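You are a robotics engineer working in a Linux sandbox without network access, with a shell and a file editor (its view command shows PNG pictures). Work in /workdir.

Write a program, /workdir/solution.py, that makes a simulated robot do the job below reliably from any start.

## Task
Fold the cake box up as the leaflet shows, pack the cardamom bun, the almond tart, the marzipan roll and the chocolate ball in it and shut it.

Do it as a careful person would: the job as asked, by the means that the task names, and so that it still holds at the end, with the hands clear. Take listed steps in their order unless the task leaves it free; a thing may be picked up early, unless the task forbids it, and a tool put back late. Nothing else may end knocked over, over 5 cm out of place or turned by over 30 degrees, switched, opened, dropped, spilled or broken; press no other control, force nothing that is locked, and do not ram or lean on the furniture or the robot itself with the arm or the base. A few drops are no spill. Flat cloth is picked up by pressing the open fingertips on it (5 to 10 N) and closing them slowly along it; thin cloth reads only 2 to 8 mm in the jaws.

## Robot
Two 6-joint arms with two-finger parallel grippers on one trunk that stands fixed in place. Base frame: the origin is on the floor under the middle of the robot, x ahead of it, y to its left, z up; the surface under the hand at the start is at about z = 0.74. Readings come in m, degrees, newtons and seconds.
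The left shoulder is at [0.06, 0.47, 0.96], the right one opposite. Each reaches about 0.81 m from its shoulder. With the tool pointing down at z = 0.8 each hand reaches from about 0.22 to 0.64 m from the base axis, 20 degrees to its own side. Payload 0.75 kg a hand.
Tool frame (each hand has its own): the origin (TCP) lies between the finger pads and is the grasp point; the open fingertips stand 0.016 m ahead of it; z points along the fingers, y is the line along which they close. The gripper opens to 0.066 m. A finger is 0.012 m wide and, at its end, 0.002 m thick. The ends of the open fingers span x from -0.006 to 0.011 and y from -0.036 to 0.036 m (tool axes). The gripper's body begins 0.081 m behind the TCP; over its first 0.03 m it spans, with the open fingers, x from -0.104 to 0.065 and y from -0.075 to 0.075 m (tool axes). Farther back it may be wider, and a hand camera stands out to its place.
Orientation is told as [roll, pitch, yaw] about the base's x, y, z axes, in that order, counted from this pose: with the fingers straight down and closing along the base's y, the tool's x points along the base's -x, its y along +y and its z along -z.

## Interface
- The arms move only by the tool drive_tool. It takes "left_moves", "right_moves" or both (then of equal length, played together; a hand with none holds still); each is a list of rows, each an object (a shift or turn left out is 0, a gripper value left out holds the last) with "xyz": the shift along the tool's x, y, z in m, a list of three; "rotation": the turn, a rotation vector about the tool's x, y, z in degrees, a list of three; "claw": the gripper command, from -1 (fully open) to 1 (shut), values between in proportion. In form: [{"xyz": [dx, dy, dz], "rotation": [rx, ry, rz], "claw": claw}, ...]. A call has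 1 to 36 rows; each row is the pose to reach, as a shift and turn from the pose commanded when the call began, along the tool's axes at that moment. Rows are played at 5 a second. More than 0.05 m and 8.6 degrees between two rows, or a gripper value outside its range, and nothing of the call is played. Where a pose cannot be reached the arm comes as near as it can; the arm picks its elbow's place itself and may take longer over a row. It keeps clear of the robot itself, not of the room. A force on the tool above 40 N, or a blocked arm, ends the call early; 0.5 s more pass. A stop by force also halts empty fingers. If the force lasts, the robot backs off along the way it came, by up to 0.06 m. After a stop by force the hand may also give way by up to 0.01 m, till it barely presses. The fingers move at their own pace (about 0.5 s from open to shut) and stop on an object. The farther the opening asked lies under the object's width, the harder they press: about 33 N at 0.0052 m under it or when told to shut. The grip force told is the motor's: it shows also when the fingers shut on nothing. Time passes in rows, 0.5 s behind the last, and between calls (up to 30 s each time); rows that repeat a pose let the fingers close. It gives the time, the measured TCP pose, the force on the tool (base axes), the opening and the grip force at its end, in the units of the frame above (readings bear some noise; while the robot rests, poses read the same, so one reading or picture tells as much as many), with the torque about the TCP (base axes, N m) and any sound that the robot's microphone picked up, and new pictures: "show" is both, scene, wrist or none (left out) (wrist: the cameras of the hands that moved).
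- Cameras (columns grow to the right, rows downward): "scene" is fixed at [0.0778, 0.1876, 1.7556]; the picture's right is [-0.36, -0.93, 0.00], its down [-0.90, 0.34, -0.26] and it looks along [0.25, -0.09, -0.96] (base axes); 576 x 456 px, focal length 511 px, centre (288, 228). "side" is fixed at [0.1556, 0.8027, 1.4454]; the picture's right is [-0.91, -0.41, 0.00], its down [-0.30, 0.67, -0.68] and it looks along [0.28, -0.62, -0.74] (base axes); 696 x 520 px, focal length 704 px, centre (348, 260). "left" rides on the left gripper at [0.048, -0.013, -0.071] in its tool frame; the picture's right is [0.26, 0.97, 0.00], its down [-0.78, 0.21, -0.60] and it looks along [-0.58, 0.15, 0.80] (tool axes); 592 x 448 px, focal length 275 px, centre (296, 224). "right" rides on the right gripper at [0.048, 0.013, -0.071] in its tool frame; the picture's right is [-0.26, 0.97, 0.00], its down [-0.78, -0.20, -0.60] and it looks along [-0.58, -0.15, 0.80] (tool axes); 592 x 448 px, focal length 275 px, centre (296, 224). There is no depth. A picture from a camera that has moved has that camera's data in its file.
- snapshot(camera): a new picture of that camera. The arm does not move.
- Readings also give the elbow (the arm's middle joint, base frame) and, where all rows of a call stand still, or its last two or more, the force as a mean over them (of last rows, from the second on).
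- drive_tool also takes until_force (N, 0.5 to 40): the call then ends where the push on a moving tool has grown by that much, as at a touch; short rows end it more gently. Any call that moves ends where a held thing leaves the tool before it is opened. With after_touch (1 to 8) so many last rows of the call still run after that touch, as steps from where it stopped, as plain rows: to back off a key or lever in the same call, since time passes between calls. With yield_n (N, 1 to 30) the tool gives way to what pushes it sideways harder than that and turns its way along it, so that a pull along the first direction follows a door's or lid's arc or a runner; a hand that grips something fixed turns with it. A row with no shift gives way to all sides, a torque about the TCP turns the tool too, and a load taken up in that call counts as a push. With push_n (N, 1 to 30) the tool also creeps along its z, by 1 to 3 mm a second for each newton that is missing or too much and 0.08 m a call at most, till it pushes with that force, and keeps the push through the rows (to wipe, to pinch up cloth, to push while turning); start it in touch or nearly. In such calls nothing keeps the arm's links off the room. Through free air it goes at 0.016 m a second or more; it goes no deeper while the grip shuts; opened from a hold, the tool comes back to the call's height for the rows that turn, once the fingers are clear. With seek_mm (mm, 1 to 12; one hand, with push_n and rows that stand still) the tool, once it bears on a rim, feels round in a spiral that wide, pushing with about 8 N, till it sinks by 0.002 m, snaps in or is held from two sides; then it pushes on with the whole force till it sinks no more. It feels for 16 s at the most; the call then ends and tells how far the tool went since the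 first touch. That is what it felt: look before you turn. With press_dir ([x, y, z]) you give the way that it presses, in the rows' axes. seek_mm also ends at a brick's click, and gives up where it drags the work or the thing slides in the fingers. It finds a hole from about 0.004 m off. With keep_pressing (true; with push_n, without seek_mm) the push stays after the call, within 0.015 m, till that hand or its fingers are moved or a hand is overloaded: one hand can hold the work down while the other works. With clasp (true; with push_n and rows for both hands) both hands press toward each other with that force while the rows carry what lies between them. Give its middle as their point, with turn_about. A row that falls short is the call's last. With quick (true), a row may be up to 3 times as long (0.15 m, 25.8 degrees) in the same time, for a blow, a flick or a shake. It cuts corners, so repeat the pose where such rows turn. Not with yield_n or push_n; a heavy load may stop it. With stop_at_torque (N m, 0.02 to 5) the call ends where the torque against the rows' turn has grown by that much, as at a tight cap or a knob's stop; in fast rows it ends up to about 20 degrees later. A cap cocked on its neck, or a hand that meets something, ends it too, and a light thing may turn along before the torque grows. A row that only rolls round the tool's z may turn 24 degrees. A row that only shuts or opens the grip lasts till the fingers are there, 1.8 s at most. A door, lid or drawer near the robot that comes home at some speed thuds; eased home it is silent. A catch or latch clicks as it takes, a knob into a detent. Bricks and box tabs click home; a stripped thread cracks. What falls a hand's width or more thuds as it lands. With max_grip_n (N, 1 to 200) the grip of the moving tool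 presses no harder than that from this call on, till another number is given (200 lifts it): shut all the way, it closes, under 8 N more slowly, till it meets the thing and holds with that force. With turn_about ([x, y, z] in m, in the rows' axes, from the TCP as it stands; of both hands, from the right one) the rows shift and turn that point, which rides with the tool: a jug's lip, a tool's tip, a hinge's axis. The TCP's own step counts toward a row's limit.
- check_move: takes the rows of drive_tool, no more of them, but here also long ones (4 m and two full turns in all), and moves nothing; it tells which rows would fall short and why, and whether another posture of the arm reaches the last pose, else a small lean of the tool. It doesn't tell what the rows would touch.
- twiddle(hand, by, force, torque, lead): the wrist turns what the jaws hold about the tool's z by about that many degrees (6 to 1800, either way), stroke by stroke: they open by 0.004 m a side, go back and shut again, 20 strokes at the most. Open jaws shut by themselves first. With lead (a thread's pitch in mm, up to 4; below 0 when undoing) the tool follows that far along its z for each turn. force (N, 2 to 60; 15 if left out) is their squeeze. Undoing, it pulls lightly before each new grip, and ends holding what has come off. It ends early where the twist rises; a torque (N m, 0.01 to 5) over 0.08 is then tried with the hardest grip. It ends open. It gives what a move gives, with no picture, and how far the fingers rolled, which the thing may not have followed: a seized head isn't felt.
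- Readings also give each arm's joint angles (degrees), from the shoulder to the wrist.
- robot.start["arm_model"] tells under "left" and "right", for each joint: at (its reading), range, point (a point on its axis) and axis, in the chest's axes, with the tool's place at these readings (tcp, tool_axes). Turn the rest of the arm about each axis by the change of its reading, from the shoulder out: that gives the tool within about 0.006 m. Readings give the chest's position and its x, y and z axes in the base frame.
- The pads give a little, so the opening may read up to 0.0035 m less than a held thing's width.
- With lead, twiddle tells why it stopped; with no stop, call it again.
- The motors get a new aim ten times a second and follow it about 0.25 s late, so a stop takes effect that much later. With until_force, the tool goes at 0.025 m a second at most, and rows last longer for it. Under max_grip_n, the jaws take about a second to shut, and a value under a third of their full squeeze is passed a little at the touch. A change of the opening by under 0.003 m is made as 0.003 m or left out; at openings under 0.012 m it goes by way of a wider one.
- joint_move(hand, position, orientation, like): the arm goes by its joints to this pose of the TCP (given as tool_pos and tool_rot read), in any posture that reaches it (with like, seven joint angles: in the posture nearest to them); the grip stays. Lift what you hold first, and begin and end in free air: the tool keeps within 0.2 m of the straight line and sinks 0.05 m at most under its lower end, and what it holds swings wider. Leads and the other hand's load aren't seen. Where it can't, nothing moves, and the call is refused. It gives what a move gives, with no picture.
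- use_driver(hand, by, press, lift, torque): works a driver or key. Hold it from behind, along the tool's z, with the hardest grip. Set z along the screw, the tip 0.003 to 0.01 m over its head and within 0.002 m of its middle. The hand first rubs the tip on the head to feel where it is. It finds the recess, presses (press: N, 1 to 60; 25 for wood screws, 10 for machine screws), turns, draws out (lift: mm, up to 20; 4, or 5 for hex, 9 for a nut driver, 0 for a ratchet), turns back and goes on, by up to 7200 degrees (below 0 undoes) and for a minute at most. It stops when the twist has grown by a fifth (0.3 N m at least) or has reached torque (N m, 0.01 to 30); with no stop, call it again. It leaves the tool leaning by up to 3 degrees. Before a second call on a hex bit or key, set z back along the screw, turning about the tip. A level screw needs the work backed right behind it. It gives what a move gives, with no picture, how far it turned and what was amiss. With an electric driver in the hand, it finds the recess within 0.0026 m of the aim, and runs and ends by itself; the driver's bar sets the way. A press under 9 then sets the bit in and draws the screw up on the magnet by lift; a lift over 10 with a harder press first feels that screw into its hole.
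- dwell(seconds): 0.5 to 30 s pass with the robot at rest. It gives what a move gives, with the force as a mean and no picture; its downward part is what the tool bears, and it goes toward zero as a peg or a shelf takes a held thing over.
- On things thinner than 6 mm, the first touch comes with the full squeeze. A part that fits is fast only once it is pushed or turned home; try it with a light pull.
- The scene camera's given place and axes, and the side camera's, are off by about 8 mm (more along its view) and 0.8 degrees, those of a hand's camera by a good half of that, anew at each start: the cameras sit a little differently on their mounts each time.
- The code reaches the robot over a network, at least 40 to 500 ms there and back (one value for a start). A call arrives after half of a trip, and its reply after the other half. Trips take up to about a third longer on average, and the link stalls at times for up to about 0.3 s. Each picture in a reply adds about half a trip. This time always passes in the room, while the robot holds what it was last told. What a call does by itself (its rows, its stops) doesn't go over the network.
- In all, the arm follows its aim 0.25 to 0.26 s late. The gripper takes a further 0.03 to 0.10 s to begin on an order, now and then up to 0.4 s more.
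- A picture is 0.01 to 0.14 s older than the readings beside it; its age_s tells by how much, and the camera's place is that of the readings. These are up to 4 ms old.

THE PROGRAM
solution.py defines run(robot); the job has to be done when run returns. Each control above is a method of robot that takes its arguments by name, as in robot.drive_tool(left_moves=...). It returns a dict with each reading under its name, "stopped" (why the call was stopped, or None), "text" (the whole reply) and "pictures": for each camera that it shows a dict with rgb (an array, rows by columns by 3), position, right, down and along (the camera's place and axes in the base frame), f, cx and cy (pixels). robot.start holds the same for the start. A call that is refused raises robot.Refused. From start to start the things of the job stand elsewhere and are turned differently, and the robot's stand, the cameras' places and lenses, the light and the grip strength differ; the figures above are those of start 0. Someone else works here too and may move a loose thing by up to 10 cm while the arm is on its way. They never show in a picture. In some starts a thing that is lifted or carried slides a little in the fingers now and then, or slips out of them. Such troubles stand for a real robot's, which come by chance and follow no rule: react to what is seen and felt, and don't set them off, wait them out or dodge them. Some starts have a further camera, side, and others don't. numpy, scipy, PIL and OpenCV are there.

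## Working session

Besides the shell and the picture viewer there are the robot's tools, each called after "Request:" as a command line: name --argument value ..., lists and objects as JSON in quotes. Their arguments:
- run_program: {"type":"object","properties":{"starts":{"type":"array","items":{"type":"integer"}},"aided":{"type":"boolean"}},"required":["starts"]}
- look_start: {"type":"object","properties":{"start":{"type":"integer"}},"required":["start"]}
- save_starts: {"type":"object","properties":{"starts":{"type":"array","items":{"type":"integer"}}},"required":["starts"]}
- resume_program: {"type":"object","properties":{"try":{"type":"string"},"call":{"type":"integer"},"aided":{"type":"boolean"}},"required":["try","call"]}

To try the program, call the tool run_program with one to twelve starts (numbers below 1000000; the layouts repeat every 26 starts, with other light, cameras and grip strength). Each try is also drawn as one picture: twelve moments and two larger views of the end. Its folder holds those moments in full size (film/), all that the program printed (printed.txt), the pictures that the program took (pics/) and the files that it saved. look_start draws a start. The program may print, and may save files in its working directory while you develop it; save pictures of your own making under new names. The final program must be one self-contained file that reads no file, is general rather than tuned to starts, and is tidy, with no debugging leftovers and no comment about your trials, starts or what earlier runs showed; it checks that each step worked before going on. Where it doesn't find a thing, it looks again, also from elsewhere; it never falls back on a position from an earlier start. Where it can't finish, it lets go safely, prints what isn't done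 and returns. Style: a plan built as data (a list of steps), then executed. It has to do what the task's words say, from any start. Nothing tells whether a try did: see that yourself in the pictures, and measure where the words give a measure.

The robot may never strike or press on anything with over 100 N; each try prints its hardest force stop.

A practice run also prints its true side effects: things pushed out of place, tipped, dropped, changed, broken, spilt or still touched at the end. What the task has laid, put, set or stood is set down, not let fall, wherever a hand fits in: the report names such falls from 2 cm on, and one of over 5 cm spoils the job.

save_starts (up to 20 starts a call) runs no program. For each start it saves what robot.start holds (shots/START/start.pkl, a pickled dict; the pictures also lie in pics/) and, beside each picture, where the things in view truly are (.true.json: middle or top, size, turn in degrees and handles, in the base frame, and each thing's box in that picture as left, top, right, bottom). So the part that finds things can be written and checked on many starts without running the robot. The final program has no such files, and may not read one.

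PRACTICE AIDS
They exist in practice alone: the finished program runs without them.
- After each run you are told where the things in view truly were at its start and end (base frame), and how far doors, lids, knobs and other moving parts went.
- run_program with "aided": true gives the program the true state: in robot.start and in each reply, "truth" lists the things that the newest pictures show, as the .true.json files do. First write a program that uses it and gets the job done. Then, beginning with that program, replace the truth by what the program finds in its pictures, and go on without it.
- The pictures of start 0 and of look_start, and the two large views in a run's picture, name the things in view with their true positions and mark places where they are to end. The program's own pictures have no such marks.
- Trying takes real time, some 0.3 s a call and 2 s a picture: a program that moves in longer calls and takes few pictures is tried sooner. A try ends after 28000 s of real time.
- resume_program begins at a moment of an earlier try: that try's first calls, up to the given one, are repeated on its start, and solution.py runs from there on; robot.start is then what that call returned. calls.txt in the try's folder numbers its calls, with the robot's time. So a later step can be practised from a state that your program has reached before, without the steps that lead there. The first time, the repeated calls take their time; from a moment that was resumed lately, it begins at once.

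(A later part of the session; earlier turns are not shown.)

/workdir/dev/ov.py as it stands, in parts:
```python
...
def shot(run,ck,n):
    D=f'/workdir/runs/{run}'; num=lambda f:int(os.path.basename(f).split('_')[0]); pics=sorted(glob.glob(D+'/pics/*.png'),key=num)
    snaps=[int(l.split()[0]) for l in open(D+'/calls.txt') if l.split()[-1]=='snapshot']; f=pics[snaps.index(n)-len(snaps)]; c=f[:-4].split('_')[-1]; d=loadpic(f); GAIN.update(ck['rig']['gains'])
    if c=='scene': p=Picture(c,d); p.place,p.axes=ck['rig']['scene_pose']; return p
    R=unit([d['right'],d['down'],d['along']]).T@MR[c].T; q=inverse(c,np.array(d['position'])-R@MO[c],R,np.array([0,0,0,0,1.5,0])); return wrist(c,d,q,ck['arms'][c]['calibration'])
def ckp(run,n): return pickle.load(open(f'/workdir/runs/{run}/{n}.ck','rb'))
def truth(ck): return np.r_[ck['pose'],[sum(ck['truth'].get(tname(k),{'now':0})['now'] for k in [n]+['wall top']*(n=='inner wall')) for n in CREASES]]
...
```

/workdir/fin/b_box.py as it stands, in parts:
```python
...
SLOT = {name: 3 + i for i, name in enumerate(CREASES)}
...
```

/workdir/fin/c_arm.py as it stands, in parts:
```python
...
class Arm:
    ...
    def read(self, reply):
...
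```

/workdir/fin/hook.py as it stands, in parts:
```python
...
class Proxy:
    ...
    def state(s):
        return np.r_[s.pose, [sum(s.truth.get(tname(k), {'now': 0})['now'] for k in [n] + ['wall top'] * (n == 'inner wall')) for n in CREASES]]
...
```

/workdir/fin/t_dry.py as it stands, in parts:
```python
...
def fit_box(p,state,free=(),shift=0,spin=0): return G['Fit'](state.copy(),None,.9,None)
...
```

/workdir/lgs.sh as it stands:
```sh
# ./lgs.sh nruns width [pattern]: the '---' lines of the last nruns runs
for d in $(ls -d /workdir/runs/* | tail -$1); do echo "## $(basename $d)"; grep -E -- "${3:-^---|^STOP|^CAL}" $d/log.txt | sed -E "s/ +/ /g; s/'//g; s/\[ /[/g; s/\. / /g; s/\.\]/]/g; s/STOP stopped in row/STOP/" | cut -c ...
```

```bash
cd /workdir; grep -n -m3 -B22 "^PIN rs" runs/082_start130/log.txt | cut -c1-190 | head -80
```

```text
50-  93 travel<look l 152.1 [0.3 -20.5 130.6] e 0.3 -0.5 0.6 / 0.4 -0.2 0.2 ff 0 0 0 F -9 11 -0 b -5 w 66.0 0.0
51-  FIT 95 ['l', 's'] 10 match 1.00 -8.0 1.9 -3.5 cpu 0.0
52---- survey<place 95 t152 356 184 -1 d 6.4 -2.4 -0.4  
53-  97 travel<land l 156.4 [85.3 -0.4 73.7] e -0.4 -0.4 0.5 / 0.4 0.2 -0.1 ff 0 0 0 F -16 10 1 b -6 w 66.0 0.0
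54-  FIT 98 ['l'] 5 match 1.00 -0.5 -0.2 0.0 cpu 0.0
55-GLANCE l 98 t156 356 184 -1 d 5.6 -2.6 -0.2  
56-  100 land<seat l 159.3 [87.0 -0.3 12.6] e -0.1 -0.2 -0.4 / 0.1 0.2 0.1 ff 0 0 0 F 2 -1 4 b -0 w 63.0 0.0
57-  102 land<seat l 161.4 [86.8 -0.1 2.8] e -0.3 -0.0 -0.2 / 0.1 0.2 0.1 ff 0 0 0 F 2 0 9 b 4 w 63.0 0.0
58-  104 build<seat l 163.2 [87.2 0.0 2.9] e 0.4 -0.1 0.2 / -0.1 -0.5 -0.3 ff 0 0 -17 F 5 -4 30 b 34 w 63.8 3.2
59-  106 build<seat l 165.0 [87.1 -0.0 3.0] e 0.2 -0.3 0.4 / -0.1 -0.7 -0.6 ff 0 0 -11 F 4 -4 20 b 25 w 63.5 1.6
60-  108 pinch_up<bend l 166.8 [87.1 -0.2 3.0] e 0.1 -0.5 0.4 / 0.2 -0.6 -0.5 ff 0 0 -10 F -15 7 16 b 8 w 63.4 1.6
61-  110 pinch_up<bend l 168.7 [87.1 -0.2 2.7] e 0.3 -0.6 0.2 / 0.2 -0.8 -0.6 ff 0 0 -14 F -15 7 19 b 10 w 63.6 1.7
62-  112 pinch_up<bend l 170.5 [87.3 -0.1 2.7] e 0.5 -0.5 0.2 / 0.3 -0.8 -0.7 ff 0 0 -18 F -16 8 22 b 13 w 63.7 2.6
63-  114 pinch_up<bend l 172.3 [87.4 -0.1 2.7] e 0.6 -0.5 0.5 / 0.4 -1.2 -0.7 ff 0 0 -19 F -17 7 24 b 14 w 63.7 2.6
64-  116 pinch_up<bend l 175.5 [89.2 0.0 2.9] e 1.9 -0.4 0.7 / 0.3 -1.5 -0.8 ff 0 0 -20 F 8 -5 23 b 29 w 57.7 8.2
65-  118 pinch_up<bend l 177.8 [89.2 0.2 2.9] e 1.7 -0.3 0.3 / -0.1 -1.0 -0.8 ff 0 0 -18 F 13 -9 15 b 24 w 57.4 7.8
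66-  120 pinch_up<bend l 180.3 [87.3 1.0 3.3] e -5.4 1.7 -2.5 / -0.7 1.1 1.4 ff 0 0 -18 F 11 -5 14 b 21 w 46.1 0.0
67-  122 unseat<pinch_up l 182.5 [82.8 -0.1 2.8] e -4.6 -0.7 -0.1 / 0.2 -0.2 -1.1 ff 0 0 -11 F -17 8 15 b 5 w 66.0 0.1
68-  124 <genexpr><ease l 185.1 [86.6 0.8 79.6] e -0.8 0.6 -3.8 / 0.3 0.6 -0.3 ff 0 0 0 F 2 -2 -8 b -1 w 66.0 0.1
69-  127 travel<look l 189.4 [6.2 -0.1 120.9] e -0.2 -0.1 0.9 / -0.2 -0.4 -0.4 ff 0 0 0 F 9 -10 -3 b 2 w 66.0 0.1
70-  FIT 129 ['l', 'l', 's'] 10 match 1.00 -3.1 0.2 0.3 cpu 0.1
71---- unseat<pinch_up 129 t189 353 184 -1 d 5.7 -2.5 -0.2  
72:PIN rs - F 0.0=>0.1 2.2:-0.7 2.6:-0.5 2.6:-0.8 a-3.6 | 0.2/8 d2.3 z0.7 | -11.4/0
73-  131 travel<land l 194.6 [85.1 -0.0 71.1] e -0.5 -0.0 -2.0 / 0.0 0.2 0.0 ff 0 0 0 F -15 9 1 b -6 w 66.0 0.1
74-  FIT 132 ['l'] 5 match 1.00 -0.1 -0.3 0.0 cpu 0.0
75-GLANCE l 132 t195 353 184 -1 d 5.4 -2.7 -0.1  
76-  134 land<seat l 197.6 [86.4 1.0 11.4] e -0.8 1.0 -1.7 / -0.2 0.2 0.1 ff 0 0 0 F 3 -1 5 b 0 w 63.0 0.1
77-  136 land<seat l 199.6 [85.2 1.7 2.8] e -1.9 1.6 -0.4 / 0.0 0.4 -0.0 ff 0 0 0 F -5 4 8 b 0 w 63.2 0.2
78-  138 build<seat l 201.5 [85.9 1.7 3.0] e -0.9 1.5 0.2 / 0.0 -0.2 -0.2 ff 0 0 -17 F -0 -1 26 b 28 w 63.8 2.9
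79-  140 build<seat l 203.3 [85.8 1.6 3.0] e -1.1 1.4 0.2 / 0.2 -0.2 -0.4 ff 0 0 -13 F -2 1 21 b 22 w 63.6 2.5
80-  142 pinch_up<bend l 205.1 [85.9 1.5 3.1] e -0.9 1.3 0.3 / 0.5 -0.3 -0.5 ff 0 0 -15 F -16 8 20 b 11 w 63.7 2.0
81-  144 pinch_up<bend l 206.9 [86.1 1.6 2.6] e -0.7 1.2 -0.1 / 0.5 -0.4 -0.7 ff 0 0 -17 F -17 9 22 b 12 w 63.8 2.5
82-  146 pinch_up<bend l 210.1 [86.9 1.5 2.9] e 0.4 1.0 0.4 / 0.3 -0.8 -0.9 ff 0 0 -18 F 7 -4 23 b 28 w 59.4 9.9
83-  148 pinch_up<bend l 212.4 [87.0 1.3 2.7] e -0.5 0.9 -0.2 / 0.3 -0.3 -0.9 ff 0 0 -16 F 9 -4 17 b 23 w 59.3 8.7
84-  150 pinch_up<bend l 214.8 [87.1 1.3 2.8] e -0.5 0.8 0.0 / 0.4 -0.6 -0.9 ff 0 0 -17 F -2 2 16 b 17 w 59.0 16.0
85-  152 pinch_up<bend l 217.3 [88.5 1.3 3.2] e -4.6 2.0 -2.7 / -0.6 1.1 1.6 ff 0 0 -20 F 12 -6 16 b 24 w 46.8 0.1
86-  154 unseat<pinch_up l 219.5 [83.1 -0.2 3.0] e -4.3 -0.7 -0.0 / 0.3 0.1 -0.8 ff 0 0 -11 F -17 10 17 b 7 w 66.0 1.5
87-  156 <genexpr><ease l 222.1 [87.4 1.0 81.0] e -0.1 1.0 -2.3 / -0.1 0.5 0.0 ff 0 0 0 F -0 -1 -7 b -1 w 65.8 0.0
88-  159 travel<look l 226.5 [7.9 0.4 122.3] e 1.5 0.4 2.3 / -0.4 -0.4 0.0 ff 0 0 0 F 8 -10 -3 b 3 w 65.8 0.0
89-  FIT 161 ['l', 'l', 's'] 10 match 0.99 -1.7 -0.1 -0.7 cpu 0.1
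90---- unseat<pinch_up 161 t226 351 184 -2 d 5.7 -2.0 -0.2  
91:PIN rs H F 0.1=>0.1 1.6:0.0 2.1:-0.7 2.4:-0.7 a-2.6 | 1.9/10 d2.0 z1.0 | (1.5/16) -10.7/0
92-  163 travel<land l 231.7 [84.3 -0.7 72.4] e -1.4 -0.7 -0.8 / 0.1 0.4 0.1 ff 0 0 0 F -15 8 1 b -6 w 65.8 0.1
93-  FIT 164 ['l'] 5 match 1.00 -0.1 -0.5 -0.0 cpu 0.0
94-GLANCE l 164 t232 351 184 -2 d 5.6 -2.5 -0.3  
95-  166 land<seat l 234.6 [86.3 1.2 12.0] e -1.0 1.2 -1.2 / 0.0 0.3 0.0 ff 0 0 0 F 2 -1 4 b -1 w 62.8 0.1
96-  168 land<seat l 236.6 [87.8 0.4 2.5] e 0.6 0.3 -0.3 / -0.3 -0.2 -0.3 ff 0 0 0 F 2 -1 9 b 4 w 62.9 0.3
97-  170 build<seat l 238.4 [88.1 0.6 2.6] e 1.1 0.3 -0.1 / -0.0 -0.5 -0.5 ff 0 0 -17 F 3 -2 26 b 22 w 63.2 1.4
98-  172 pinch_up<bend l 240.2 [88.0 0.2 2.7] e 1.2 -0.3 0.1 / 0.4 -0.7 -0.8 ff 0 0 -18 F -16 8 23 b 13 w 63.6 2.4
99-  174 pinch_up<bend l 242.0 [88.1 0.2 2.8] e 1.2 -0.3 0.3 / 0.4 -0.9 -1.0 ff 0 0 -20 F -16 8 24 b 15 w 63.5 2.4
100-  176 pinch_up<bend l 243.8 [88.3 0.2 2.8] e 1.4 -0.3 0.6 / 0.4 -1.3 -1.0 ff 0 0 -21 F -15 7 25 b 16 w 63.6 2.8
101-  178 pinch_up<bend l 245.7 [88.3 0.2 2.7] e 1.5 -0.4 0.6 / 0.5 -1.4 -1.1 ff 0 0 -22 F -16 7 26 b 17 w 63.6 2.5
102-  180 pinch_up<bend l 253.7 [91.5 0.3 2.7] e 3.7 -0.3 0.6 / 0.4 -1.6 -1.4 ff 0 0 -22 F 10 -6 23 b 30 w 56.8 6.1
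103-  182 pinch_up<bend l 256.0 [91.5 0.7 3.0] e 3.9 0.1 0.4 / -0.1 -1.0 -1.3 ff 0 0 -19 F 14 -8 15 b 24 w 56.5 5.6
104-  184 pinch_up<bend l 258.6 [90.1 0.8 2.9] e 2.4 0.6 -0.2 / -0.3 -0.4 -0.4 ff 0 0 -19 F 17 -8 13 b 23 w 56.0 8.3
105-  186 pinch_up<bend l 261.8 [87.5 1.7 3.2] e -0.4 2.1 -0.5 / -0.6 0.3 0.7 ff 0 0 -20 F 16 -6 15 b 24 w 55.0 9.2
106-  188 pinch_up<bend l 264.4 [87.0 1.6 3.3] e -4.2 2.2 -2.1 / -0.7 1.1 1.4 ff 0 0 -20 F 10 -5 17 b 24 w 46.7 0.0
107-  190 unseat<pinch_up l 266.6 [84.3 -0.7 2.9] e -3.1 -1.3 -0.0 / 0.3 -0.1 -1.0 ff 0 0 -11 F -17 8 15 b 6 w 66.0 0.2
108-  192 <genexpr><ease l 269.2 [88.4 -0.5 80.4] e 0.9 -0.7 -2.8 / 0.1 0.2 -0.3 ff 0 0 0 F 0 -1 -8 b -3 w 66.0 0.1
109-  195 travel<look l 273.5 [7.0 -0.7 121.9] e 0.6 -0.7 1.9 / -0.6 -0.4 -0.0 ff 0 0 0 F 9 -10 -3 b 3 w 66.0 0.1
110-  FIT 197 ['l', 'l', 's'] 10 match 0.98 -3.9 -2.1 1.3 cpu 0.1
111---- unseat<pinch_up 197 t274 347 181 -0 d 5.8 -2.4 -0.2 rs2 
112:PIN rs - - 0.1=>2.4 2.1:-0.9 2.1:-0.7 2.4:-0.9 a-3.6 | -0.7/6 d2.2 z0.7 | -1.5/8 -2.5/9 -10.8/0
```

```bash
cd /workdir; for s in 136 142 130 148 151; do echo "## $s"; awk '/=== STEP 14/{f=1} f&&/roll_front|clinch|build<clinch|heard|^---/{print} /=== STEP 15/{exit}' runs/082_start$s/log.txt | grep -v "<carry\|carry<\|<place\|hold_down\|travel" | head -16 | sed -E 's/roll_front<lock_front/RF/; s/clinch<roll_front/CL/; s/ +/ /g' | cut -c1-150; done
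```

```text
## 136
 2068 RF r 1932.6 [-28.0 -163.4 46.3] e 0.0 -0.8 -4.1 / -0.3 0.0 0.0 ff 0 0 0 F 1 1 4 b -2 w 0.0 23.1
 2070 RF r 1937.4 [-34.7 -62.9 74.3] e -6.7 -3.0 -7.2 / -1.5 0.4 0.1 ff -0 3 -3 F -8 -21 4 b -3 w 0.0 23.3
 2072 RF r 1939.8 [-31.7 -49.0 60.7] e -3.4 -3.4 -3.0 / -1.2 -0.4 0.6 ff -0 0 -4 F -7 -13 7 b 1 w 37.4 2.1
 2074 RF r 1942.2 [-28.4 -43.7 37.9] e -0.2 -5.5 -4.7 / -1.7 -0.4 0.3 ff 0 -0 -4 F -6 -17 6 b -2 w 41.5 0.5
 2076 RF r 1944.7 [-28.3 -51.7 8.4] e -0.3 -7.1 -10.0 / -2.1 0.0 -0.2 ff 0 -1 -8 F -7 -16 6 b -2 w 34.3 1.8
 2078 RF r 1946.7 [-28.7 -51.3 6.3] e -0.6 -2.2 -3.5 / -0.8 -0.2 -0.1 ff 0 0 -3 F -8 -19 5 b -4 w 31.7 1.9
 2080 RF r 1948.5 [-29.0 -54.3 6.5] e -0.9 0.4 -3.5 / -0.3 -0.4 0.1 ff 0 0 -1 F -0 1 0 b 2 w 23.6 13.2
 2082 RF r 1950.4 [-28.6 -63.6 7.0] e -0.5 -1.0 -2.9 / -0.5 -0.2 0.2 ff 0 0 0 F 5 20 -3 b 6 w 13.8 15.5
 2084 CL r 1952.2 [-27.9 -68.5 6.9] e 0.1 0.4 -5.1 / -0.5 -0.2 0.3 ff 0 0 0 F 7 25 -4 b 8 w 8.1 31.8
 2086 CL r 1954.1 [-28.0 -68.3 6.9] e 0.1 0.4 -5.1 / -0.4 -0.2 0.4 ff 0 0 0 F 7 26 -4 b 7 w 8.5 14.0
 2088 build<clinch r 1955.5 [-27.9 -68.5 6.6] e 0.2 0.2 -1.4 / -0.1 -0.2 0.2 ff 0 0 -16 F 2 7 15 b 19 w 8.6 14.1
TEXT 2090 ['heard: click, click']
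 2090 build<clinch r 1957.2 [-28.2 -68.7 5.3] e -0.1 -0.0 -2.7 / -0.1 -0.1 0.2 ff 0 0 -19 F 2 9 17 b 19 w 8.7 12.9
--- survey<roll_front 2104 t1978 336 113 -5 d 0.1 -1.8 -0.6 fw90 iw179 f55 rs90 rfe90 rbe79 rw88 ls90 lfe90 lbe81 lw82 
## 142
 1338 RF r 1316.3 [-29.7 -158.7 54.7] e -1.5 0.5 -1.0 / -0.2 -0.3 0.3 ff 0 0 0 F 1 2 6 b 0 w 0.0 26.5
 1340 RF r 1320.9 [-33.1 -60.1 78.4] e -4.8 -0.2 -3.1 / -0.6 0.4 0.6 ff -0 3 -3 F -6 -19 4 b -3 w 0.0 25.9
 1342 RF r 1323.3 [-31.6 -46.7 61.8] e -3.0 -1.0 -2.0 / -0.7 -0.2 1.1 ff -0 0 -4 F -7 -13 6 b -0 w 37.1 1.2
 1344 RF r 1325.8 [-30.3 -40.8 40.3] e -1.8 -2.4 -2.4 / -1.3 -0.1 0.6 ff 0 -0 -4 F -6 -16 6 b -1 w 41.3 0.1
 1346 RF r 1328.2 [-29.4 -48.3 11.4] e -1.0 -3.9 -7.2 / -1.3 0.5 0.4 ff 0 -1 -8 F -5 -16 6 b -1 w 34.7 1.2
 1348 RF r 1330.2 [-29.5 -48.6 9.5] e -1.2 1.0 -0.4 / -0.3 0.5 0.4 ff 0 0 -3 F -5 -18 6 b -3 w 30.8 0.6
 1350 RF r 1332.0 [-30.1 -50.9 8.7] e -1.7 3.4 -1.3 / 0.0 0.3 0.6 ff 0 0 -1 F 0 8 -1 b -0 w 24.5 13.9
 1352 RF r 1333.8 [-29.7 -56.0 9.5] e -1.4 3.9 -0.6 / 0.3 0.2 0.7 ff 0 0 0 F 1 7 -6 b -1 w 19.2 16.9
 1354 CL r 1335.6 [-29.4 -66.6 9.7] e -1.1 2.2 -2.3 / 0.1 0.2 0.6 ff 0 0 0 F 6 26 -5 b 6 w 8.4 25.9
 1356 CL r 1337.5 [-29.4 -66.4 9.8] e -1.1 2.2 -2.2 / 0.1 0.2 0.6 ff 0 0 0 F 3 12 -8 b -1 w 8.8 14.1
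TEXT 1358 ['heard: click, click']
 1358 build<clinch r 1339.3 [-29.4 -66.7 8.8] e -1.1 1.9 0.7 / 0.6 0.8 0.3 ff 0 0 -16 F 6 19 19 b 28 w 8.8 12.7
--- find 1375 t1366 332 110 -6 d -4.2 -1.6 -2.4 fw90 iw179 f62 rs90(-3) rfe90 rbe82 rw89(-3) ls90 lfe90 lbe81 lw88 
--- survey<roll_front 1379 t1373 332 110 -6 d 3.1 -0.3 0.6 fw90 iw179 f62 rs90 rfe90 rbe82 rw89(-3) ls90 lfe90 lbe81 lw88 
## 130
 1599 RF r 2034.1 [-28.7 -159.2 57.1] e -0.2 -1.4 -0.8 / -0.4 0.0 0.2 ff 0 0 0 F 2 2 4 b -1 w 0.0 25.8
 1601 RF r 2039.3 [-33.7 -62.3 73.5] e -5.1 -2.4 -8.0 / -1.3 0.3 0.7 ff -0 3 -3 F -8 -21 4 b -3 w 0.0 26.0
 1603 RF r 2042.3 [-31.8 -48.8 58.6] e -2.8 -3.2 -5.0 / -1.4 -0.4 1.2 ff -0 0 -4 F -7 -13 6 b -0 w 37.3 1.3
 1605 RF r 2045.3 [-27.1 -44.0 36.1] e 1.7 -5.7 -6.6 / -1.6 -0.6 0.6 ff 0 -0 -4 F -8 -15 4 b -3 w 41.4 0.5
 1607 RF r 2048.4 [-27.3 -50.2 7.8] e 1.4 -5.8 -10.8 / -1.7 -0.2 0.3 ff 0 -1 -8 F -6 -15 5 b -3 w 34.7 2.1
 1609 RF r 2051.0 [-27.1 -50.9 5.7] e 1.4 -1.4 -4.1 / -0.8 0.1 -0.1 ff 0 0 -3 F -8 -20 5 b -4 w 31.0 1.0
 1611 RF r 2053.7 [-27.2 -57.4 3.0] e 1.4 -0.6 -6.9 / -0.3 -0.1 0.1 ff 0 0 -1 F 10 26 -0 b 11 w 19.4 13.3
 1613 RF r 2056.1 [-27.4 -62.6 3.3] e 1.2 -0.2 -6.7 / -0.4 -0.1 0.2 ff 0 0 0 F 7 22 -6 b 4 w 14.2 18.6
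 1615 CL r 2058.5 [-27.3 -68.6 3.2] e 1.3 0.3 -8.8 / -0.4 -0.1 0.4 ff 0 0 0 F 8 25 -7 b 4 w 8.3 21.8
 1617 CL r 2060.9 [-27.4 -68.7 3.5] e 1.2 0.2 -8.5 / -0.4 -0.1 0.4 ff 0 0 0 F 6 22 -7 b 3 w 8.3 21.7
 1619 build<clinch r 2062.9 [-27.3 -68.8 3.0] e 1.3 0.0 -5.0 / -0.3 -0.2 0.5 ff 0 0 -16 F 2 13 17 b 23 w 8.3 21.6
--- survey<roll_front 1633 t2086 329 115 -5 d 5.8 -2.4 -0.4 fw52(-5) iw110(+4) f41 rs88 rfe86(+4) rbe81 rw72 ls89 lfe87(+4) lbe82 lw87 
 1667 RF r 2135.6 [-32.4 -84.8 77.4] e -1.3 1.0 -3.1 / -0.4 0.1 0.2 ff 0 0 0 F 4 3 5 b 1 w 0.0 25.1
 1669 RF r 2139.8 [-28.0 -36.9 48.0] e 3.1 4.6 13.1 / 0.9 -1.3 0.6 ff -0 0 -4 F -5 -13 17 b 11 w 0.0 25.0
 1671 RF r 2143.4 [-31.9 -45.4 69.8] e -0.3 0.7 5.9 / -0.1 -1.1 1.1 ff -0 0 -4 F -0 1 1 b 6 w 36.6 0.0
 1673 RF r 2146.4 [-29.8 -34.8 54.5] e 1.6 3.3 11.1 / 0.2 -1.1 0.6 ff 0 -0 -4 F -6 -11 14 b 9 w 42.1 0.0
## 148
 1749 RF r 1568.7 [-31.3 -161.3 48.8] e -1.7 1.0 -3.2 / -0.2 -0.3 0.3 ff 0 0 0 F 2 1 4 b -1 w 0.0 25.6
 1751 RF r 1573.4 [-37.0 -61.4 76.3] e -7.4 -1.5 -5.3 / -1.0 0.4 0.6 ff -0 3 -3 F -8 -20 4 b -4 w 0.0 25.7
 1753 RF r 1575.7 [-34.5 -48.3 59.5] e -4.6 -2.6 -4.1 / -1.3 -0.4 1.0 ff -0 0 -4 F -10 -16 6 b -1 w 37.1 0.8
 1755 RF r 1578.0 [-29.4 -43.5 37.8] e 0.3 -5.2 -4.7 / -1.9 -0.5 0.3 ff 0 -0 -4 F -8 -19 5 b -3 w 41.3 0.8
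 1757 RF r 1580.3 [-30.1 -50.4 10.6] e -0.7 -6.0 -7.9 / -2.0 -0.3 -0.2 ff 0 -1 -8 F -3 -8 4 b -1 w 34.8 1.8
 1759 RF r 1582.2 [-30.4 -51.0 6.1] e -0.9 -1.5 -3.6 / -1.1 -0.1 -0.1 ff 0 0 -3 F -8 -21 4 b -6 w 31.1 1.4
 1761 RF r 1584.0 [-30.9 -56.5 2.9] e -1.4 -0.6 -6.9 / -0.9 -0.3 -0.0 ff 0 0 -1 F 4 13 -0 b 3 w 21.3 12.1
 1763 RF r 1585.7 [-30.4 -68.5 2.9] e -0.9 -3.7 -7.0 / -1.2 -0.3 -0.0 ff 0 0 0 F 7 26 -1 b 11 w 9.4 15.0
 1765 CL r 1587.4 [-30.3 -69.6 3.7] e -0.8 -0.7 -8.2 / -0.7 -0.4 -0.0 ff 0 0 0 F 9 33 -6 b 8 w 8.3 32.3
 1767 CL r 1589.1 [-30.0 -69.4 4.2] e -0.5 -0.7 -7.7 / -0.7 -0.4 -0.0 ff 0 0 0 F 2 11 -6 b 1 w 8.7 14.3
 1769 build<clinch r 1591.0 [-30.3 -70.2 2.7] e -0.8 -1.5 -5.2 / -0.7 -0.1 0.1 ff 0 0 -16 F 3 15 13 b 20 w 8.7 13.4
 1771 build<clinch r 1592.1 [-30.3 -70.1 2.6] e -0.7 -1.5 -5.3 / -0.5 -0.1 0.1 ff 0 0 -19 F 7 23 18 b 28 w 8.7 12.6
 1773 build<clinch r 1593.2 [-30.3 -70.1 2.6] e -0.7 -1.5 -5.3 / -0.5 -0.1 0.1 ff 0 0 -15 F 3 12 12 b 19 w 8.7 13.2
 1775 build<clinch r 1594.3 [-30.3 -70.1 2.6] e -0.7 -1.5 -5.3 / -0.5 -0.1 0.1 ff 0 0 -17 F -2 1 14 b 16 w 8.7 13.1
 1777 build<clinch r 1595.4 [-30.2 -70.2 2.6] e -0.6 -1.5 -5.3 / -0.5 -0.1 0.1 ff 0 0 -21 F 7 25 19 b 30 w 8.7 13.4
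--- survey<roll_front 1791 t1616 330 110 -4 d 5.6 -2.2 -0.6 fw52(-3) iw107(+3) f60 rs87 rfe85(+4) rbe80 rw90 ls89 lfe86(+4) lbe81 lw88 
## 151
 2199 RF r 2074.6 [-31.2 -160.8 52.5] e -1.1 -0.5 -1.9 / -0.4 -0.2 0.1 ff 0 0 0 F 3 2 6 b 0 w 0.0 24.3
 2201 RF r 2079.5 [-36.3 -61.4 76.2] e -6.2 -1.5 -5.3 / -0.8 0.3 0.5 ff -0 3 -3 F -7 -20 3 b -4 w 0.0 24.0
 2203 RF r 2081.9 [-34.9 -47.2 60.5] e -4.4 -1.6 -3.2 / -1.1 -0.1 1.2 ff -0 0 -4 F -7 -13 6 b -0 w 37.2 1.0
 2205 RF r 2084.3 [-30.9 -43.1 35.6] e -0.5 -4.8 -7.1 / -1.3 -0.4 0.7 ff 0 -0 -4 F -6 -17 5 b -2 w 41.4 0.7
 2207 RF r 2086.7 [-32.4 -49.7 6.9] e -2.2 -5.0 -11.6 / -1.8 0.1 0.3 ff 0 -1 -8 F -6 -16 5 b -2 w 34.3 2.4
 2209 RF r 2088.8 [-32.5 -49.6 4.6] e -2.2 -0.4 -5.2 / -0.7 0.2 0.5 ff 0 0 -3 F -7 -19 4 b -5 w 31.7 1.2
 2211 RF r 2090.6 [-32.8 -53.5 3.6] e -2.7 2.4 -6.4 / -0.1 -0.1 0.2 ff 0 0 -1 F 3 10 -1 b 5 w 21.3 12.5
 2213 RF r 2092.4 [-32.8 -60.4 3.8] e -2.6 1.9 -6.2 / -0.1 -0.2 0.4 ff 0 0 0 F 7 26 -4 b 8 w 14.5 17.4
 2215 CL r 2094.2 [-32.7 -66.5 3.9] e -2.5 2.3 -8.1 / -0.1 -0.2 0.2 ff 0 0 0 F 8 32 -5 b 9 w 8.4 30.2
 2217 CL r 2096.1 [-32.5 -66.6 4.2] e -2.4 2.0 -7.8 / -0.2 -0.2 0.2 ff 0 0 0 F 5 21 -6 b 4 w 8.8 14.0
 2219 build<clinch r 2097.5 [-32.3 -66.9 4.0] e -2.1 1.7 -4.0 / 0.0 0.1 0.3 ff 0 0 -16 F -0 7 15 b 19 w 8.8 13.6
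 2221 build<clinch r 2098.7 [-32.2 -67.0 4.0] e -2.0 1.6 -4.0 / -0.0 0.2 0.3 ff 0 0 -20 F -5 -9 17 b 15 w 8.8 13.6
 2223 build<clinch r 2100.2 [-32.3 -71.2 3.7] e 0.0 0.0 0.0 / 0.0 0.0 0.0 ff 0 0 0 F 1 4 1 b 4 w 8.8 13.4
 2225 build<clinch r 2101.4 [-33.2 -69.6 4.1] e -3.1 -1.0 -3.9 / -0.2 0.4 0.0 ff 0 0 -19 F 7 23 11 b 22 w 8.8 13.3
--- survey<roll_front 2239 t2122 329 94 -2 d 6.5 0.5 0.1 fw52(-5) iw108(+5) f46 rs89 rfe87(+4) rbe80 rw90(-5) ls88 lfe86(+4) lbe81 lw86 
 2271 RF r 2158.9 [-35.1 -86.0 80.5] e -5.1 1.2 -0.5 / 0.1 -0.0 0.2 ff 0 0 0 F 1 3 5 b 0 w 0.0 22.6
```

```bash
cd /workdir; for s in 136 138 142 143; do echo "## $s"; awk '/=== STEP 17/{f=1} f&&/FIT|FAILED|^=== |GLANCE/{print}' runs/082_start$s/log.txt | sed -E "s/ +/ /g; s/'//g; s/cpu.*//; s/ f[w0-9].*//; s/match //" | cut -c1-70 | head -44 | paste -sd'|' ; done
```

```text
## 136
=== STEP 17 pack the cardamom bun 2189 t2095| FIT 2211 [r] 5 0.40 -2.0 0.5 -1.4 | FIT 2212 [s] 10 0.49 -0.2 -2.0 -0.0 |GLANCE r 2212 t2129 339 119 -5 d 1.3 -2.3 -0.8|=== end None 2221 t2138 339 119 -5 d 1.3 -2.3 -0.8|=== STEP 18 pack the almond tart 2221 t2138| FIT 2242 [r] 5 0.35 1.5 -0.3 -0.2 |--- FAILED 2243 Moved the box has been moved glance<pack<run<run<<modu| FIT 2259 [l, s] 10 0.91 1.3 0.2 0.1 | FIT 2280 [r] 5 0.38 -0.1 1.0 0.2 |--- FAILED 2281 Moved the box has been moved glance<pack<run<run<<modu| FIT 2297 [l, s] 10 0.94 -0.5 0.3 0.0 | FIT 2318 [r] 5 0.39 -0.1 0.6 -0.3 |--- FAILED 2319 Moved the box has been moved glance<pack<run<run<<modu| FIT 2335 [l, s] 10 0.88 -0.7 -0.0 -0.1 | FIT 2356 [r] 5 0.30 0.5 -0.2 -0.3 |--- FAILED 2357 Moved the box has been moved glance<pack<run<run<<modu| FIT 2373 [l, s] 10 0.85 -0.6 -0.5 0.1 | FIT 2394 [r] 5 0.38 1.0 0.9 -0.3 |--- FAILED 2395 Moved the box has been moved glance<pack<run<run<<modu|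 FIT 2411 [l, s] 10 0.88 0.3 0.0 0.0 | FIT 2432 [r] 5 0.38 -0.2 1.4 -0.2 |--- FAILED 2433 Moved the box has been moved glance<pack<run<run<<modu| FIT 2449 [l, s] 10 0.81 -0.3 0.1 0.0 | FIT 2470 [r] 5 0.40 0.0 0.1 -0.2 |--- FAILED 2471 Moved the box has been moved glance<pack<run<run<<modu| FIT 2489 [l, s] 10 0.85 -0.5 0.2 -0.0 |=== end the box has been moved 2489 t2573 339 119 -5 d 0.3 -2.0 -0.7|=== 
## 138
=== STEP 17 pack the cardamom bun 1528 t1627| FIT 1550 [r] 5 0.45 -1.0 -2.4 -0.1 | FIT 1551 [s] 10 0.72 0.2 -0.1 -0.2 |GLANCE r 1551 t1664 340 114 -6 d 2.0 1.6 0.1|=== end None 1560 t1673 340 114 -6 d 2.0 1.8 0.1|=== STEP 18 pack the almond tart 1560 t1673| FIT 1581 [r] 5 0.62 1.3 -1.9 0.5 |GLANCE r 1581 t1714 340 114 -6 d 3.3 -0.1 0.6|=== end None 1590 t1723 340 114 -6 d 3.2 -0.1 0.7|=== STEP 19 pack the marzipan roll 1590 t1723|--- FAILED 1598 Failed it has been moved pack<run<run<<module><_run_co| FIT 1606 [l, s] 10 0.94 -1.7 2.1 -0.6 | FIT 1625 [r] 5 0.62 0.4 -1.4 0.1 |GLANCE r 1625 t1788 340 114 -6 d 2.0 0.7 0.1|=== end None 1634 t1797 340 113 -6 d 1.8 1.9 0.3|=== STEP 20 pack the chocolate ball 1634 t1797| FIT 1657 [r] 5 0.57 -0.0 -1.4 -0.3 |--- FAILED 1658 Moved the box has been moved glance<pack<run<run<<modu| FIT 1678 [l, s] 10 0.93 -0.2 0.4 -0.5 | FIT 1701 [r] 5 0.62 0.2 -2.8 0.3 |GLANCE r 1701 t1925 340 113 -6 d 1.7 -0.6 0.1|=== end None 1710 t1933 340 112 -6 d 2.0 -0.4 0.0|=== STEP 21 shut the lid 1710 t1933| FIT 1713 [r] 5 0.46 -0.1 2.3 -0.1 |--- FAILED 1714 Moved the box has been moved glance<tip_lid_over<shut_| FIT 1720 [l, s] 10 0.89 0.8 2.0 -0.1 | FIT 1723 [r] 5 0.52 -0.1 -0.5 0.1 |--- FAILED 1724 Moved the box has been moved glance<tip_lid_over<shut_| FIT 1730 [l, s] 10 0.87 -0.3 0.1 -0.1 | FIT 1733 [r] 5 0.57 -0.6 -0.7 0.2 |--- FAILED 1734 Moved the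 box has been moved glance<tip_lid_over<shut_| FIT 1740 [l, s] 10 0.94 -0.2 0.1 0.0 | FIT 1743 [r] 5 0.60 0.4 0.3 0.2 |GLANCE r 1743 t1994 340 112 -6 d 2.7 2.2 0.1|--- FAILED 1791 Failed the lid does not go down lower<tuck_flap<<genex| FIT 1801 [l, s] 10 0.08 -0.2 6.2 2.4 | FIT 1801 [l, s] 30 0.14 -1.8 -19.2 1.8 |--- FAILED 1813 Failed the box is nowhere to be seen find<look<survey<|=== end the lid does not go down 1813 t2094 334 46 -4 d 8.2 66.9 -1.3|=== 
## 142
=== STEP 17 pack the cardamom bun 1457 t1485| FIT 1479 [r] 5 0.51 2.3 -0.2 -0.3 | FIT 1480 [s] 10 0.62 -0.1 -0.4 -0.4 |GLANCE r 1480 t1518 334 115 -5 d 2.2 0.1 0.8|=== end None 1489 t1527 333 114 -5 d 2.6 0.9 0.8|=== STEP 18 pack the almond tart 1489 t1527| FIT 1510 [r] 5 0.47 1.2 1.0 -1.8 | FIT 1511 [s] 10 0.66 -0.3 -0.8 -0.3 |GLANCE r 1511 t1562 333 114 -5 d 2.6 0.9 0.8|=== end None 1520 t1571 333 114 -5 d 2.9 0.8 0.8|=== STEP 19 pack the marzipan roll 1520 t1571| FIT 1541 [r] 5 0.53 -0.3 -1.6 -1.0 |--- FAILED 1542 Moved the box has been moved glance<pack<run<run<<modu| FIT 1558 [l, s] 10 0.88 0.1 -0.8 -0.3 | FIT 1579 [r] 5 0.52 -0.4 0.1 -0.8 |--- FAILED 1580 Moved the box has been moved glance<pack<run<run<<modu| FIT 1596 [l, s] 10 0.90 -0.8 0.6 -0.0 | FIT 1617 [r] 5 0.52 1.0 0.1 -0.1 |--- FAILED 1618 Moved the box has been moved glance<pack<run<run<<modu| FIT 1634 [l, s] 10 0.90 0.1 -0.0 -0.0 |--- FAILED 1656 Failed it slipped from the fingers pack<run<run<<modul| FIT 1664 [l, s] 10 0.87 0.2 0.3 0.0 |--- FAILED 1684 Failed it slipped from the fingers pack<run<run<<modul| FIT 1692 [l, s] 10 0.88 0.1 -0.1 -0.1 |--- FAILED 1712 Failed it slipped from the fingers pack<run<run<<modul| FIT 1718 [l, s] 10 0.91 0.2 -0.0 0.0 |--- FAILED 1738 Failed it slipped from the fingers pack<run<run<<modul| FIT 1746 [l, s] 10 0.89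 -0.1 -0.1 -0.0 |=== end it slipped from the fingers 1746 t1988 333 114 -5 d 2.7 0.7 0.|=== 
## 143
=== STEP 17 pack the cardamom bun 1398 t1252| FIT 1420 [r] 5 0.44 -1.2 2.1 -1.2 |--- FAILED 1421 Moved the box has been moved glance<pack<run<run<<modu| FIT 1437 [l, s] 10 0.87 0.8 -0.2 0.0 | FIT 1456 [r] 5 0.38 -2.6 -2.7 -0.3 |--- FAILED 1457 Moved the box has been moved glance<pack<run<run<<modu| FIT 1473 [l, s] 10 0.87 -2.4 0.3 -0.1 |--- FAILED 1493 Failed it slipped from the fingers pack<run<run<<modul| FIT 1501 [l, s] 10 0.83 -0.0 0.0 0.0 | FIT 1522 [r] 5 0.45 2.2 -1.9 0.2 |--- FAILED 1523 Moved the box has been moved glance<pack<run<run<<modu| FIT 1539 [l, s] 10 0.60 1.5 0.0 0.0 | FIT 1539 [l, s] 30 0.83 -0.1 0.1 -0.0 | FIT 1560 [r] 5 0.39 1.4 -1.6 -0.1 |--- FAILED 1561 Moved the box has been moved glance<pack<run<run<<modu| FIT 1577 [l, s] 10 0.84 0.2 -0.1 -0.0 | FIT 1598 [r] 5 0.42 0.3 -1.5 -0.4 |--- FAILED 1599 Moved the box has been moved glance<pack<run<run<<modu| FIT 1615 [l, s] 10 0.81 -0.1 0.0 0.0 | FIT 1636 [r] 5 0.41 0.9 -1.9 -0.2 |--- FAILED 1637 Moved the box has been moved glance<pack<run<run<<modu| FIT 1655 [l, s] 10 0.83 2.1 -0.0 0.0 |=== end the box has been moved 1655 t1619 340 121 -4 d -1.4 -3.8 -0.5|=== 
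```

```bash
cd /workdir; cat dev/ov2.py; cat dev/pic.py; for s in 133 144; do echo "## $s"; awk '/=== STEP 14/{f=1} f&&/^---|^=== |STOP|heard/{print} /=== STEP 16/{exit}' runs/082_start$s/log.txt | sed -E "s/ +/ /g; s/ f[0-9].*//" | cut -c1-130 | head -24; done
```

```text
import sys; B=sys.argv[1:]; sys.argv=sys.argv[:1]; exec(open('/workdir/dev/ov.py').read())
ck=ckp(B[0],B[1].lstrip('T')); S=truth(ck) if B[1][0]=='T' else ck['job']['box']; p=shot(B[0],ck,int(B[2])); f=fit_box([p],S,shift=5,spin=2.5); print(f.match,(f.state-S)[:3])
cv2.imwrite('/workdir/v/a.png',dots(p,f.state)[...,::-1])
"python3 dev/pic.py run call...: montage of those snapshots"
import sys,glob,os; sys.path.insert(0,'/workdir/dev'); from mont import mont
D=f'/workdir/runs/{sys.argv[1]}'; pics=sorted(glob.glob(D+'/pics/*.png'),key=lambda f:int(os.path.basename(f).split('_')[0]))
snaps=[int(l.split()[0]) for l in open(D+'/calls.txt') if l.split()[-1]=='snapshot']
mont([pics[min(range(len(snaps)),key=lambda i:abs(snaps[i]-int(n)))-len(snaps)] for n in sys.argv[2:]],'/workdir/v/a.png',W=int(os.environ.get('W',500)))
## 133
=== STEP 14 roll the inner wall over and click it home 2290 t2465
--- carry<roll_front 2305 t2481 368 219 -1 d 3.8 -2.3 -0.5 fw47 iw18
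--- carry<roll_front 2320 t2501 332 111 -4 d 2.0 -2.8 -0.5 fw46 iw18
--- survey<roll_front 2369 t2573 334 109 -4 d 1.8 -2.1 -0.7 fw52(-18) iw107(+73)
--- find 2387 t2596 332 112 -4 d 3.7 -0.3 0.3 fw52(-17) iw107(+73)
--- find 2394 t2610 332 112 -4 d -0.3 -0.3 -1.7 fw52(-17) iw107(+73)
--- find 2401 t2624 332 112 -4 d 3.6 -0.4 0.3 fw52(-17) iw107(+73)
--- FAILED 2401 Failed the box does not look as it should look<carry<roll_front<lock_front<run
--- find 2408 t2638 332 112 -4 d 3.7 -0.3 0.3 fw52(-17) iw107(+73)
--- survey<run 2412 t2645 332 112 -4 d 2.7 -1.5 -0.7 fw52(-17) iw107(+73)
--- find 2430 t2668 330 113 -5 d 2.4 -0.7 -1.3 fw51(-17) iw107(+73)
--- carry<roll_front 2434 t2675 330 113 -5 d -0.1 -7.8 -0.5 fw51(-17) iw107(+72)
--- FAILED 2438 Moved the box has been moved glance<land<hold_down<hold_floor<roll_front
--- find 2445 t2694 330 113 -5 d 2.5 -0.7 -1.3 fw51(-17) iw107(+72)
--- find 2452 t2709 330 113 -5 d 2.4 -0.7 0.7 fw51(-17) iw107(+72)
--- survey<run 2456 t2716 330 113 -5 d 2.1 -6.4 -0.6 fw51(-17) iw107(+72)
--- carry<roll_front 2471 t2732 331 122 -4 d 0.2 -7.6 -0.5 fw51(-16) iw107(+71)
--- FAILED 2475 Moved the box has been moved glance<land<hold_down<hold_floor<roll_front
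--- survey<run 2479 t2744 331 122 -4 d 0.8 -5.9 -0.5 fw51(-17) iw107(+71)
--- carry<roll_front 2494 t2759 334 121 -4 d 1.3 -7.8 -0.3 fw51(-16) iw107(+71)
--- FAILED 2498 Moved the box has been moved glance<land<hold_down<hold_floor<roll_front
--- survey<run 2502 t2772 334 121 -4 d 1.4 -6.0 -0.4 fw51(-16) iw107(+70)
=== end the box has been moved 2502 t2772 334 121 -4 d 1.4 -6.0 -0.4 fw51(-16) iw107(+70)
=== cpu 42 mem 232164
## 144
=== STEP 14 roll the inner wall over and click it home 1757 t1510
--- carry<place 1772 t1524 353 182 0 d 4.5 -4.5 -0.4 fw47 iw18
--- carry<roll_front 1787 t1536 351 184 0 d 4.8 -4.2 -0.3 fw46 iw18
--- carry<roll_front 1802 t1550 328 113 -4 d 3.7 -4.1 -0.3 fw46 iw18
--- survey<roll_front 1859 t1616 332 111 -5 d 2.7 -3.8 -0.6 fw51(-8) iw107(+8)
--- carry<roll_front 1874 t1629 332 112 -4 d 5.1 -4.5 -0.2 fw50(-7) iw106(+8)
--- FAILED 1947 Failed the box is nowhere to be seen find<look<survey<roll_front<lock_front
--- FAILED 1963 Failed the box is nowhere to be seen find<look<survey<run<run
--- FAILED 1971 Moved the box has been moved glance<land<lock_front<run<run
--- FAILED 1991 Failed the box is nowhere to be seen find<look<survey<run<run
--- FAILED 1999 Moved the box has been moved glance<land<lock_front<run<run
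--- FAILED 2019 Failed the box is nowhere to be seen find<look<survey<run<run
--- FAILED 2027 Moved the box has been moved glance<land<lock_front<run<run
--- FAILED 2047 Failed the box is nowhere to be seen find<look<survey<run<run
=== end None 2047 t1868 322 -235 -127 d 14.2 341.8 122.4 fw52(+38) iw116(+64) l2
=== STEP 15 set the back ears square 2047 t1868
--- FAILED 2053 Moved the box has been moved glance<land<hold_down<flatten_ears<run
--- FAILED 2071 Failed the box is nowhere to be seen find<look<survey<run<run
--- FAILED 2077 Moved the box has been moved glance<land<hold_down<flatten_ears<run
--- FAILED 2095 Failed the box is nowhere to be seen find<look<survey<run<run
=== end None 2095 t1942 322 -235 -127 d 14.0 342.0 122.6 fw51(+39) iw116(+64) l2
=== STEP 16 raise the back wall and lid 2095 t1942
```

```bash
cd /workdir; cat dev/ov.py; cat dev/sub.py; ls runs/082_start133/*.ck | sed 's/.*\///' | sort -n | tail -22 | paste -sd' '; grep -n "FIT 236[0-9]" runs/082_start133/log.txt
```

```text
"overlay: python3 dev/ov.py run ck call [call...]  (draws the checkpoint's estimate on those snapshots; 'T' prefix for the truth)"
import sys; A=sys.argv[1:]; __name__='x'
exec(open('/workdir/fin/t_data.py').read())
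def shot(run,ck,n):
    D=f'/workdir/runs/{run}'; num=lambda f:int(os.path.basename(f).split('_')[0]); pics=sorted(glob.glob(D+'/pics/*.png'),key=num)
    snaps=[int(l.split()[0]) for l in open(D+'/calls.txt') if l.split()[-1]=='snapshot']; f=pics[snaps.index(n)-len(snaps)]; c=f[:-4].split('_')[-1]; d=loadpic(f); GAIN.update(ck['rig']['gains'])
    if c=='scene': p=Picture(c,d); p.place,p.axes=ck['rig']['scene_pose']; return p
    R=unit([d['right'],d['down'],d['along']]).T@MR[c].T; q=inverse(c,np.array(d['position'])-R@MO[c],R,np.array([0,0,0,0,1.5,0])); return wrist(c,d,q,ck['arms'][c]['calibration'])
def ckp(run,n): return pickle.load(open(f'/workdir/runs/{run}/{n}.ck','rb'))
def truth(ck): return np.r_[ck['pose'],[sum(ck['truth'].get(tname(k),{'now':0})['now'] for k in [n]+['wall top']*(n=='inner wall')) for n in CREASES]]
if A:
    ck=ckp(A[0],A[1].lstrip('T')); S=truth(ck) if A[1][0]=='T' else ck['job']['box']; ims=[]
    for n in A[2:]:
        p=shot(A[0],ck,int(n)); f=fit_box([p],S,shift=5,spin=2.5); print(n,p.camera,round(f.match,2),(f.state-S)[:3].round(1),f.doubt[:3].round(1),f.edges.sum()); ims.append(draw(p,S))
    sheet(ims,min(3,len(ims)) if len(ims)!=4 else 2)
def dots(p,S,z=2):
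    o=outline_in(p,S[None]); px,nm=edge_pixels(p,o.places,o.tangents); found,ok,clear=find_edges(p,px,nm,2); err=np.abs(((px-found)*nm).sum(1))
    im=cv2.resize(np.ascontiguousarray(p.rgb),None,fx=z,fy=z,interpolation=cv2.INTER_CUBIC)
    for (x,y),d,k,c,e in zip((px+.5)*z,o.due,ok,clear,err):
        col=(90,90,90) if not c else ((0,200,0) if k and e<1.5 else (255,0,0)) if d else ((0,200,255) if k and e<1.5 else (255,160,255))
        cv2.circle(im,(int(x),int(y)),2,col,-1)
    return im
def sub(p,*prs):
    p='/workdir/fin/'+p+'.py'; s=open(p).read()
    for a,b in zip(prs[::2],prs[1::2]):
        assert s.count(a)==1,(p,a,s.count(a)); s=s.replace(a,b)
    open(p,'w').write(s)
def cut(p,a,b,new):
    p='/workdir/fin/'+p+'.py'; s=open(p).read(); i=s.index(a); j=s.index(b,i) if b else len(s); open(p,'w').write(s[:i]+new+s[j:])
1931.ck 1969.ck 1984.ck 2025.ck 2070.ck 2106.ck 2134.ck 2149.ck 2190.ck 2222.ck 2252.ck 2290.ck 2305.ck 2320.ck 2369.ck 2412.ck 2434.ck 2456.ck 2471.ck 2479.ck 2494.ck 2502.ck
1399:  FIT 2369 ['l', 's'] 10 match 0.83 2.3 -1.2 -0.1 cpu 0.8
```

```bash
cd /workdir; cat > dev/t_roll.py <<'E'
exec(open('/workdir/dev/ov.py').read())
for run,n in (('082_start133',2369),('082_start130',1633),('082_start148',1791),('082_start151',2239),('082_start144',1859),('082_start136',2104),('082_start142',1379)):
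    ck=ckp(run,n); T=truth(ck); S=ck['job']['box'].copy(); pics=[shot(run,ck,n-1),shot(run,ck,n)]
    out=[]
    for prior in ((90,180),(55,107)):
        for rng in ({'front wall':(30,100),'inner wall':(12,186)},{'front wall':(44,100),'inner wall':(12,186)}):
            S[SLOT['front wall']],S[SLOT['inner wall']]=prior
            f=fit_box(pics,S.copy(),[rng]); out.append('%.0f/%.0f m%.2f'%(f.state[SLOT['front wall']],f.state[SLOT['inner wall']],f.match))
    print(run,T[[SLOT['front wall'],SLOT['inner wall']]],ck['truth']['cake box wall top']['now'],out)
E
python3 dev/t_roll.py; python3 dev/ov.py 082_start133 T2369 2368 2369
```

```text
082_start133 [ 51.9 107.1] 33.5 ['90/180 m0.84', '43/118 m0.91', '55/107 m0.84', '43/118 m0.91']
082_start130 [ 52.  109.5] 32.9 ['47/114 m0.92', '47/114 m0.92', '47/114 m0.92', '47/114 m0.92']
082_start148 [ 52.  107.3] 34.1 ['49/109 m0.92', '49/109 m0.92', '49/109 m0.92', '49/109 m0.92']
082_start151 [ 52.  107.9] 33.3 ['47/113 m0.91', '47/113 m0.91', '46/113 m0.91', '47/113 m0.90']
082_start144 [ 51.  106.8] 34.5 ['36/180 m0.85', '43/115 m0.86', '43/115 m0.86', '43/115 m0.86']
082_start136 [ 89.6 179.1] 80.0 ['88/180 m0.93', '88/180 m0.93', '88/107 m0.93', '88/107 m0.93']
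082_start142 [ 89.5 179.1] 80.5 ['88/187 m0.59', '88/187 m0.59', '88/187 m0.59', '88/187 m0.59']
2368 left 0.79 [ 2.6 -3.6 -0.6] [0.8 0.8 0.2] 66
2369 scene 0.76 [ 3.9 -1.7 -0.3] [0.7 0.6 0.2] 131
```

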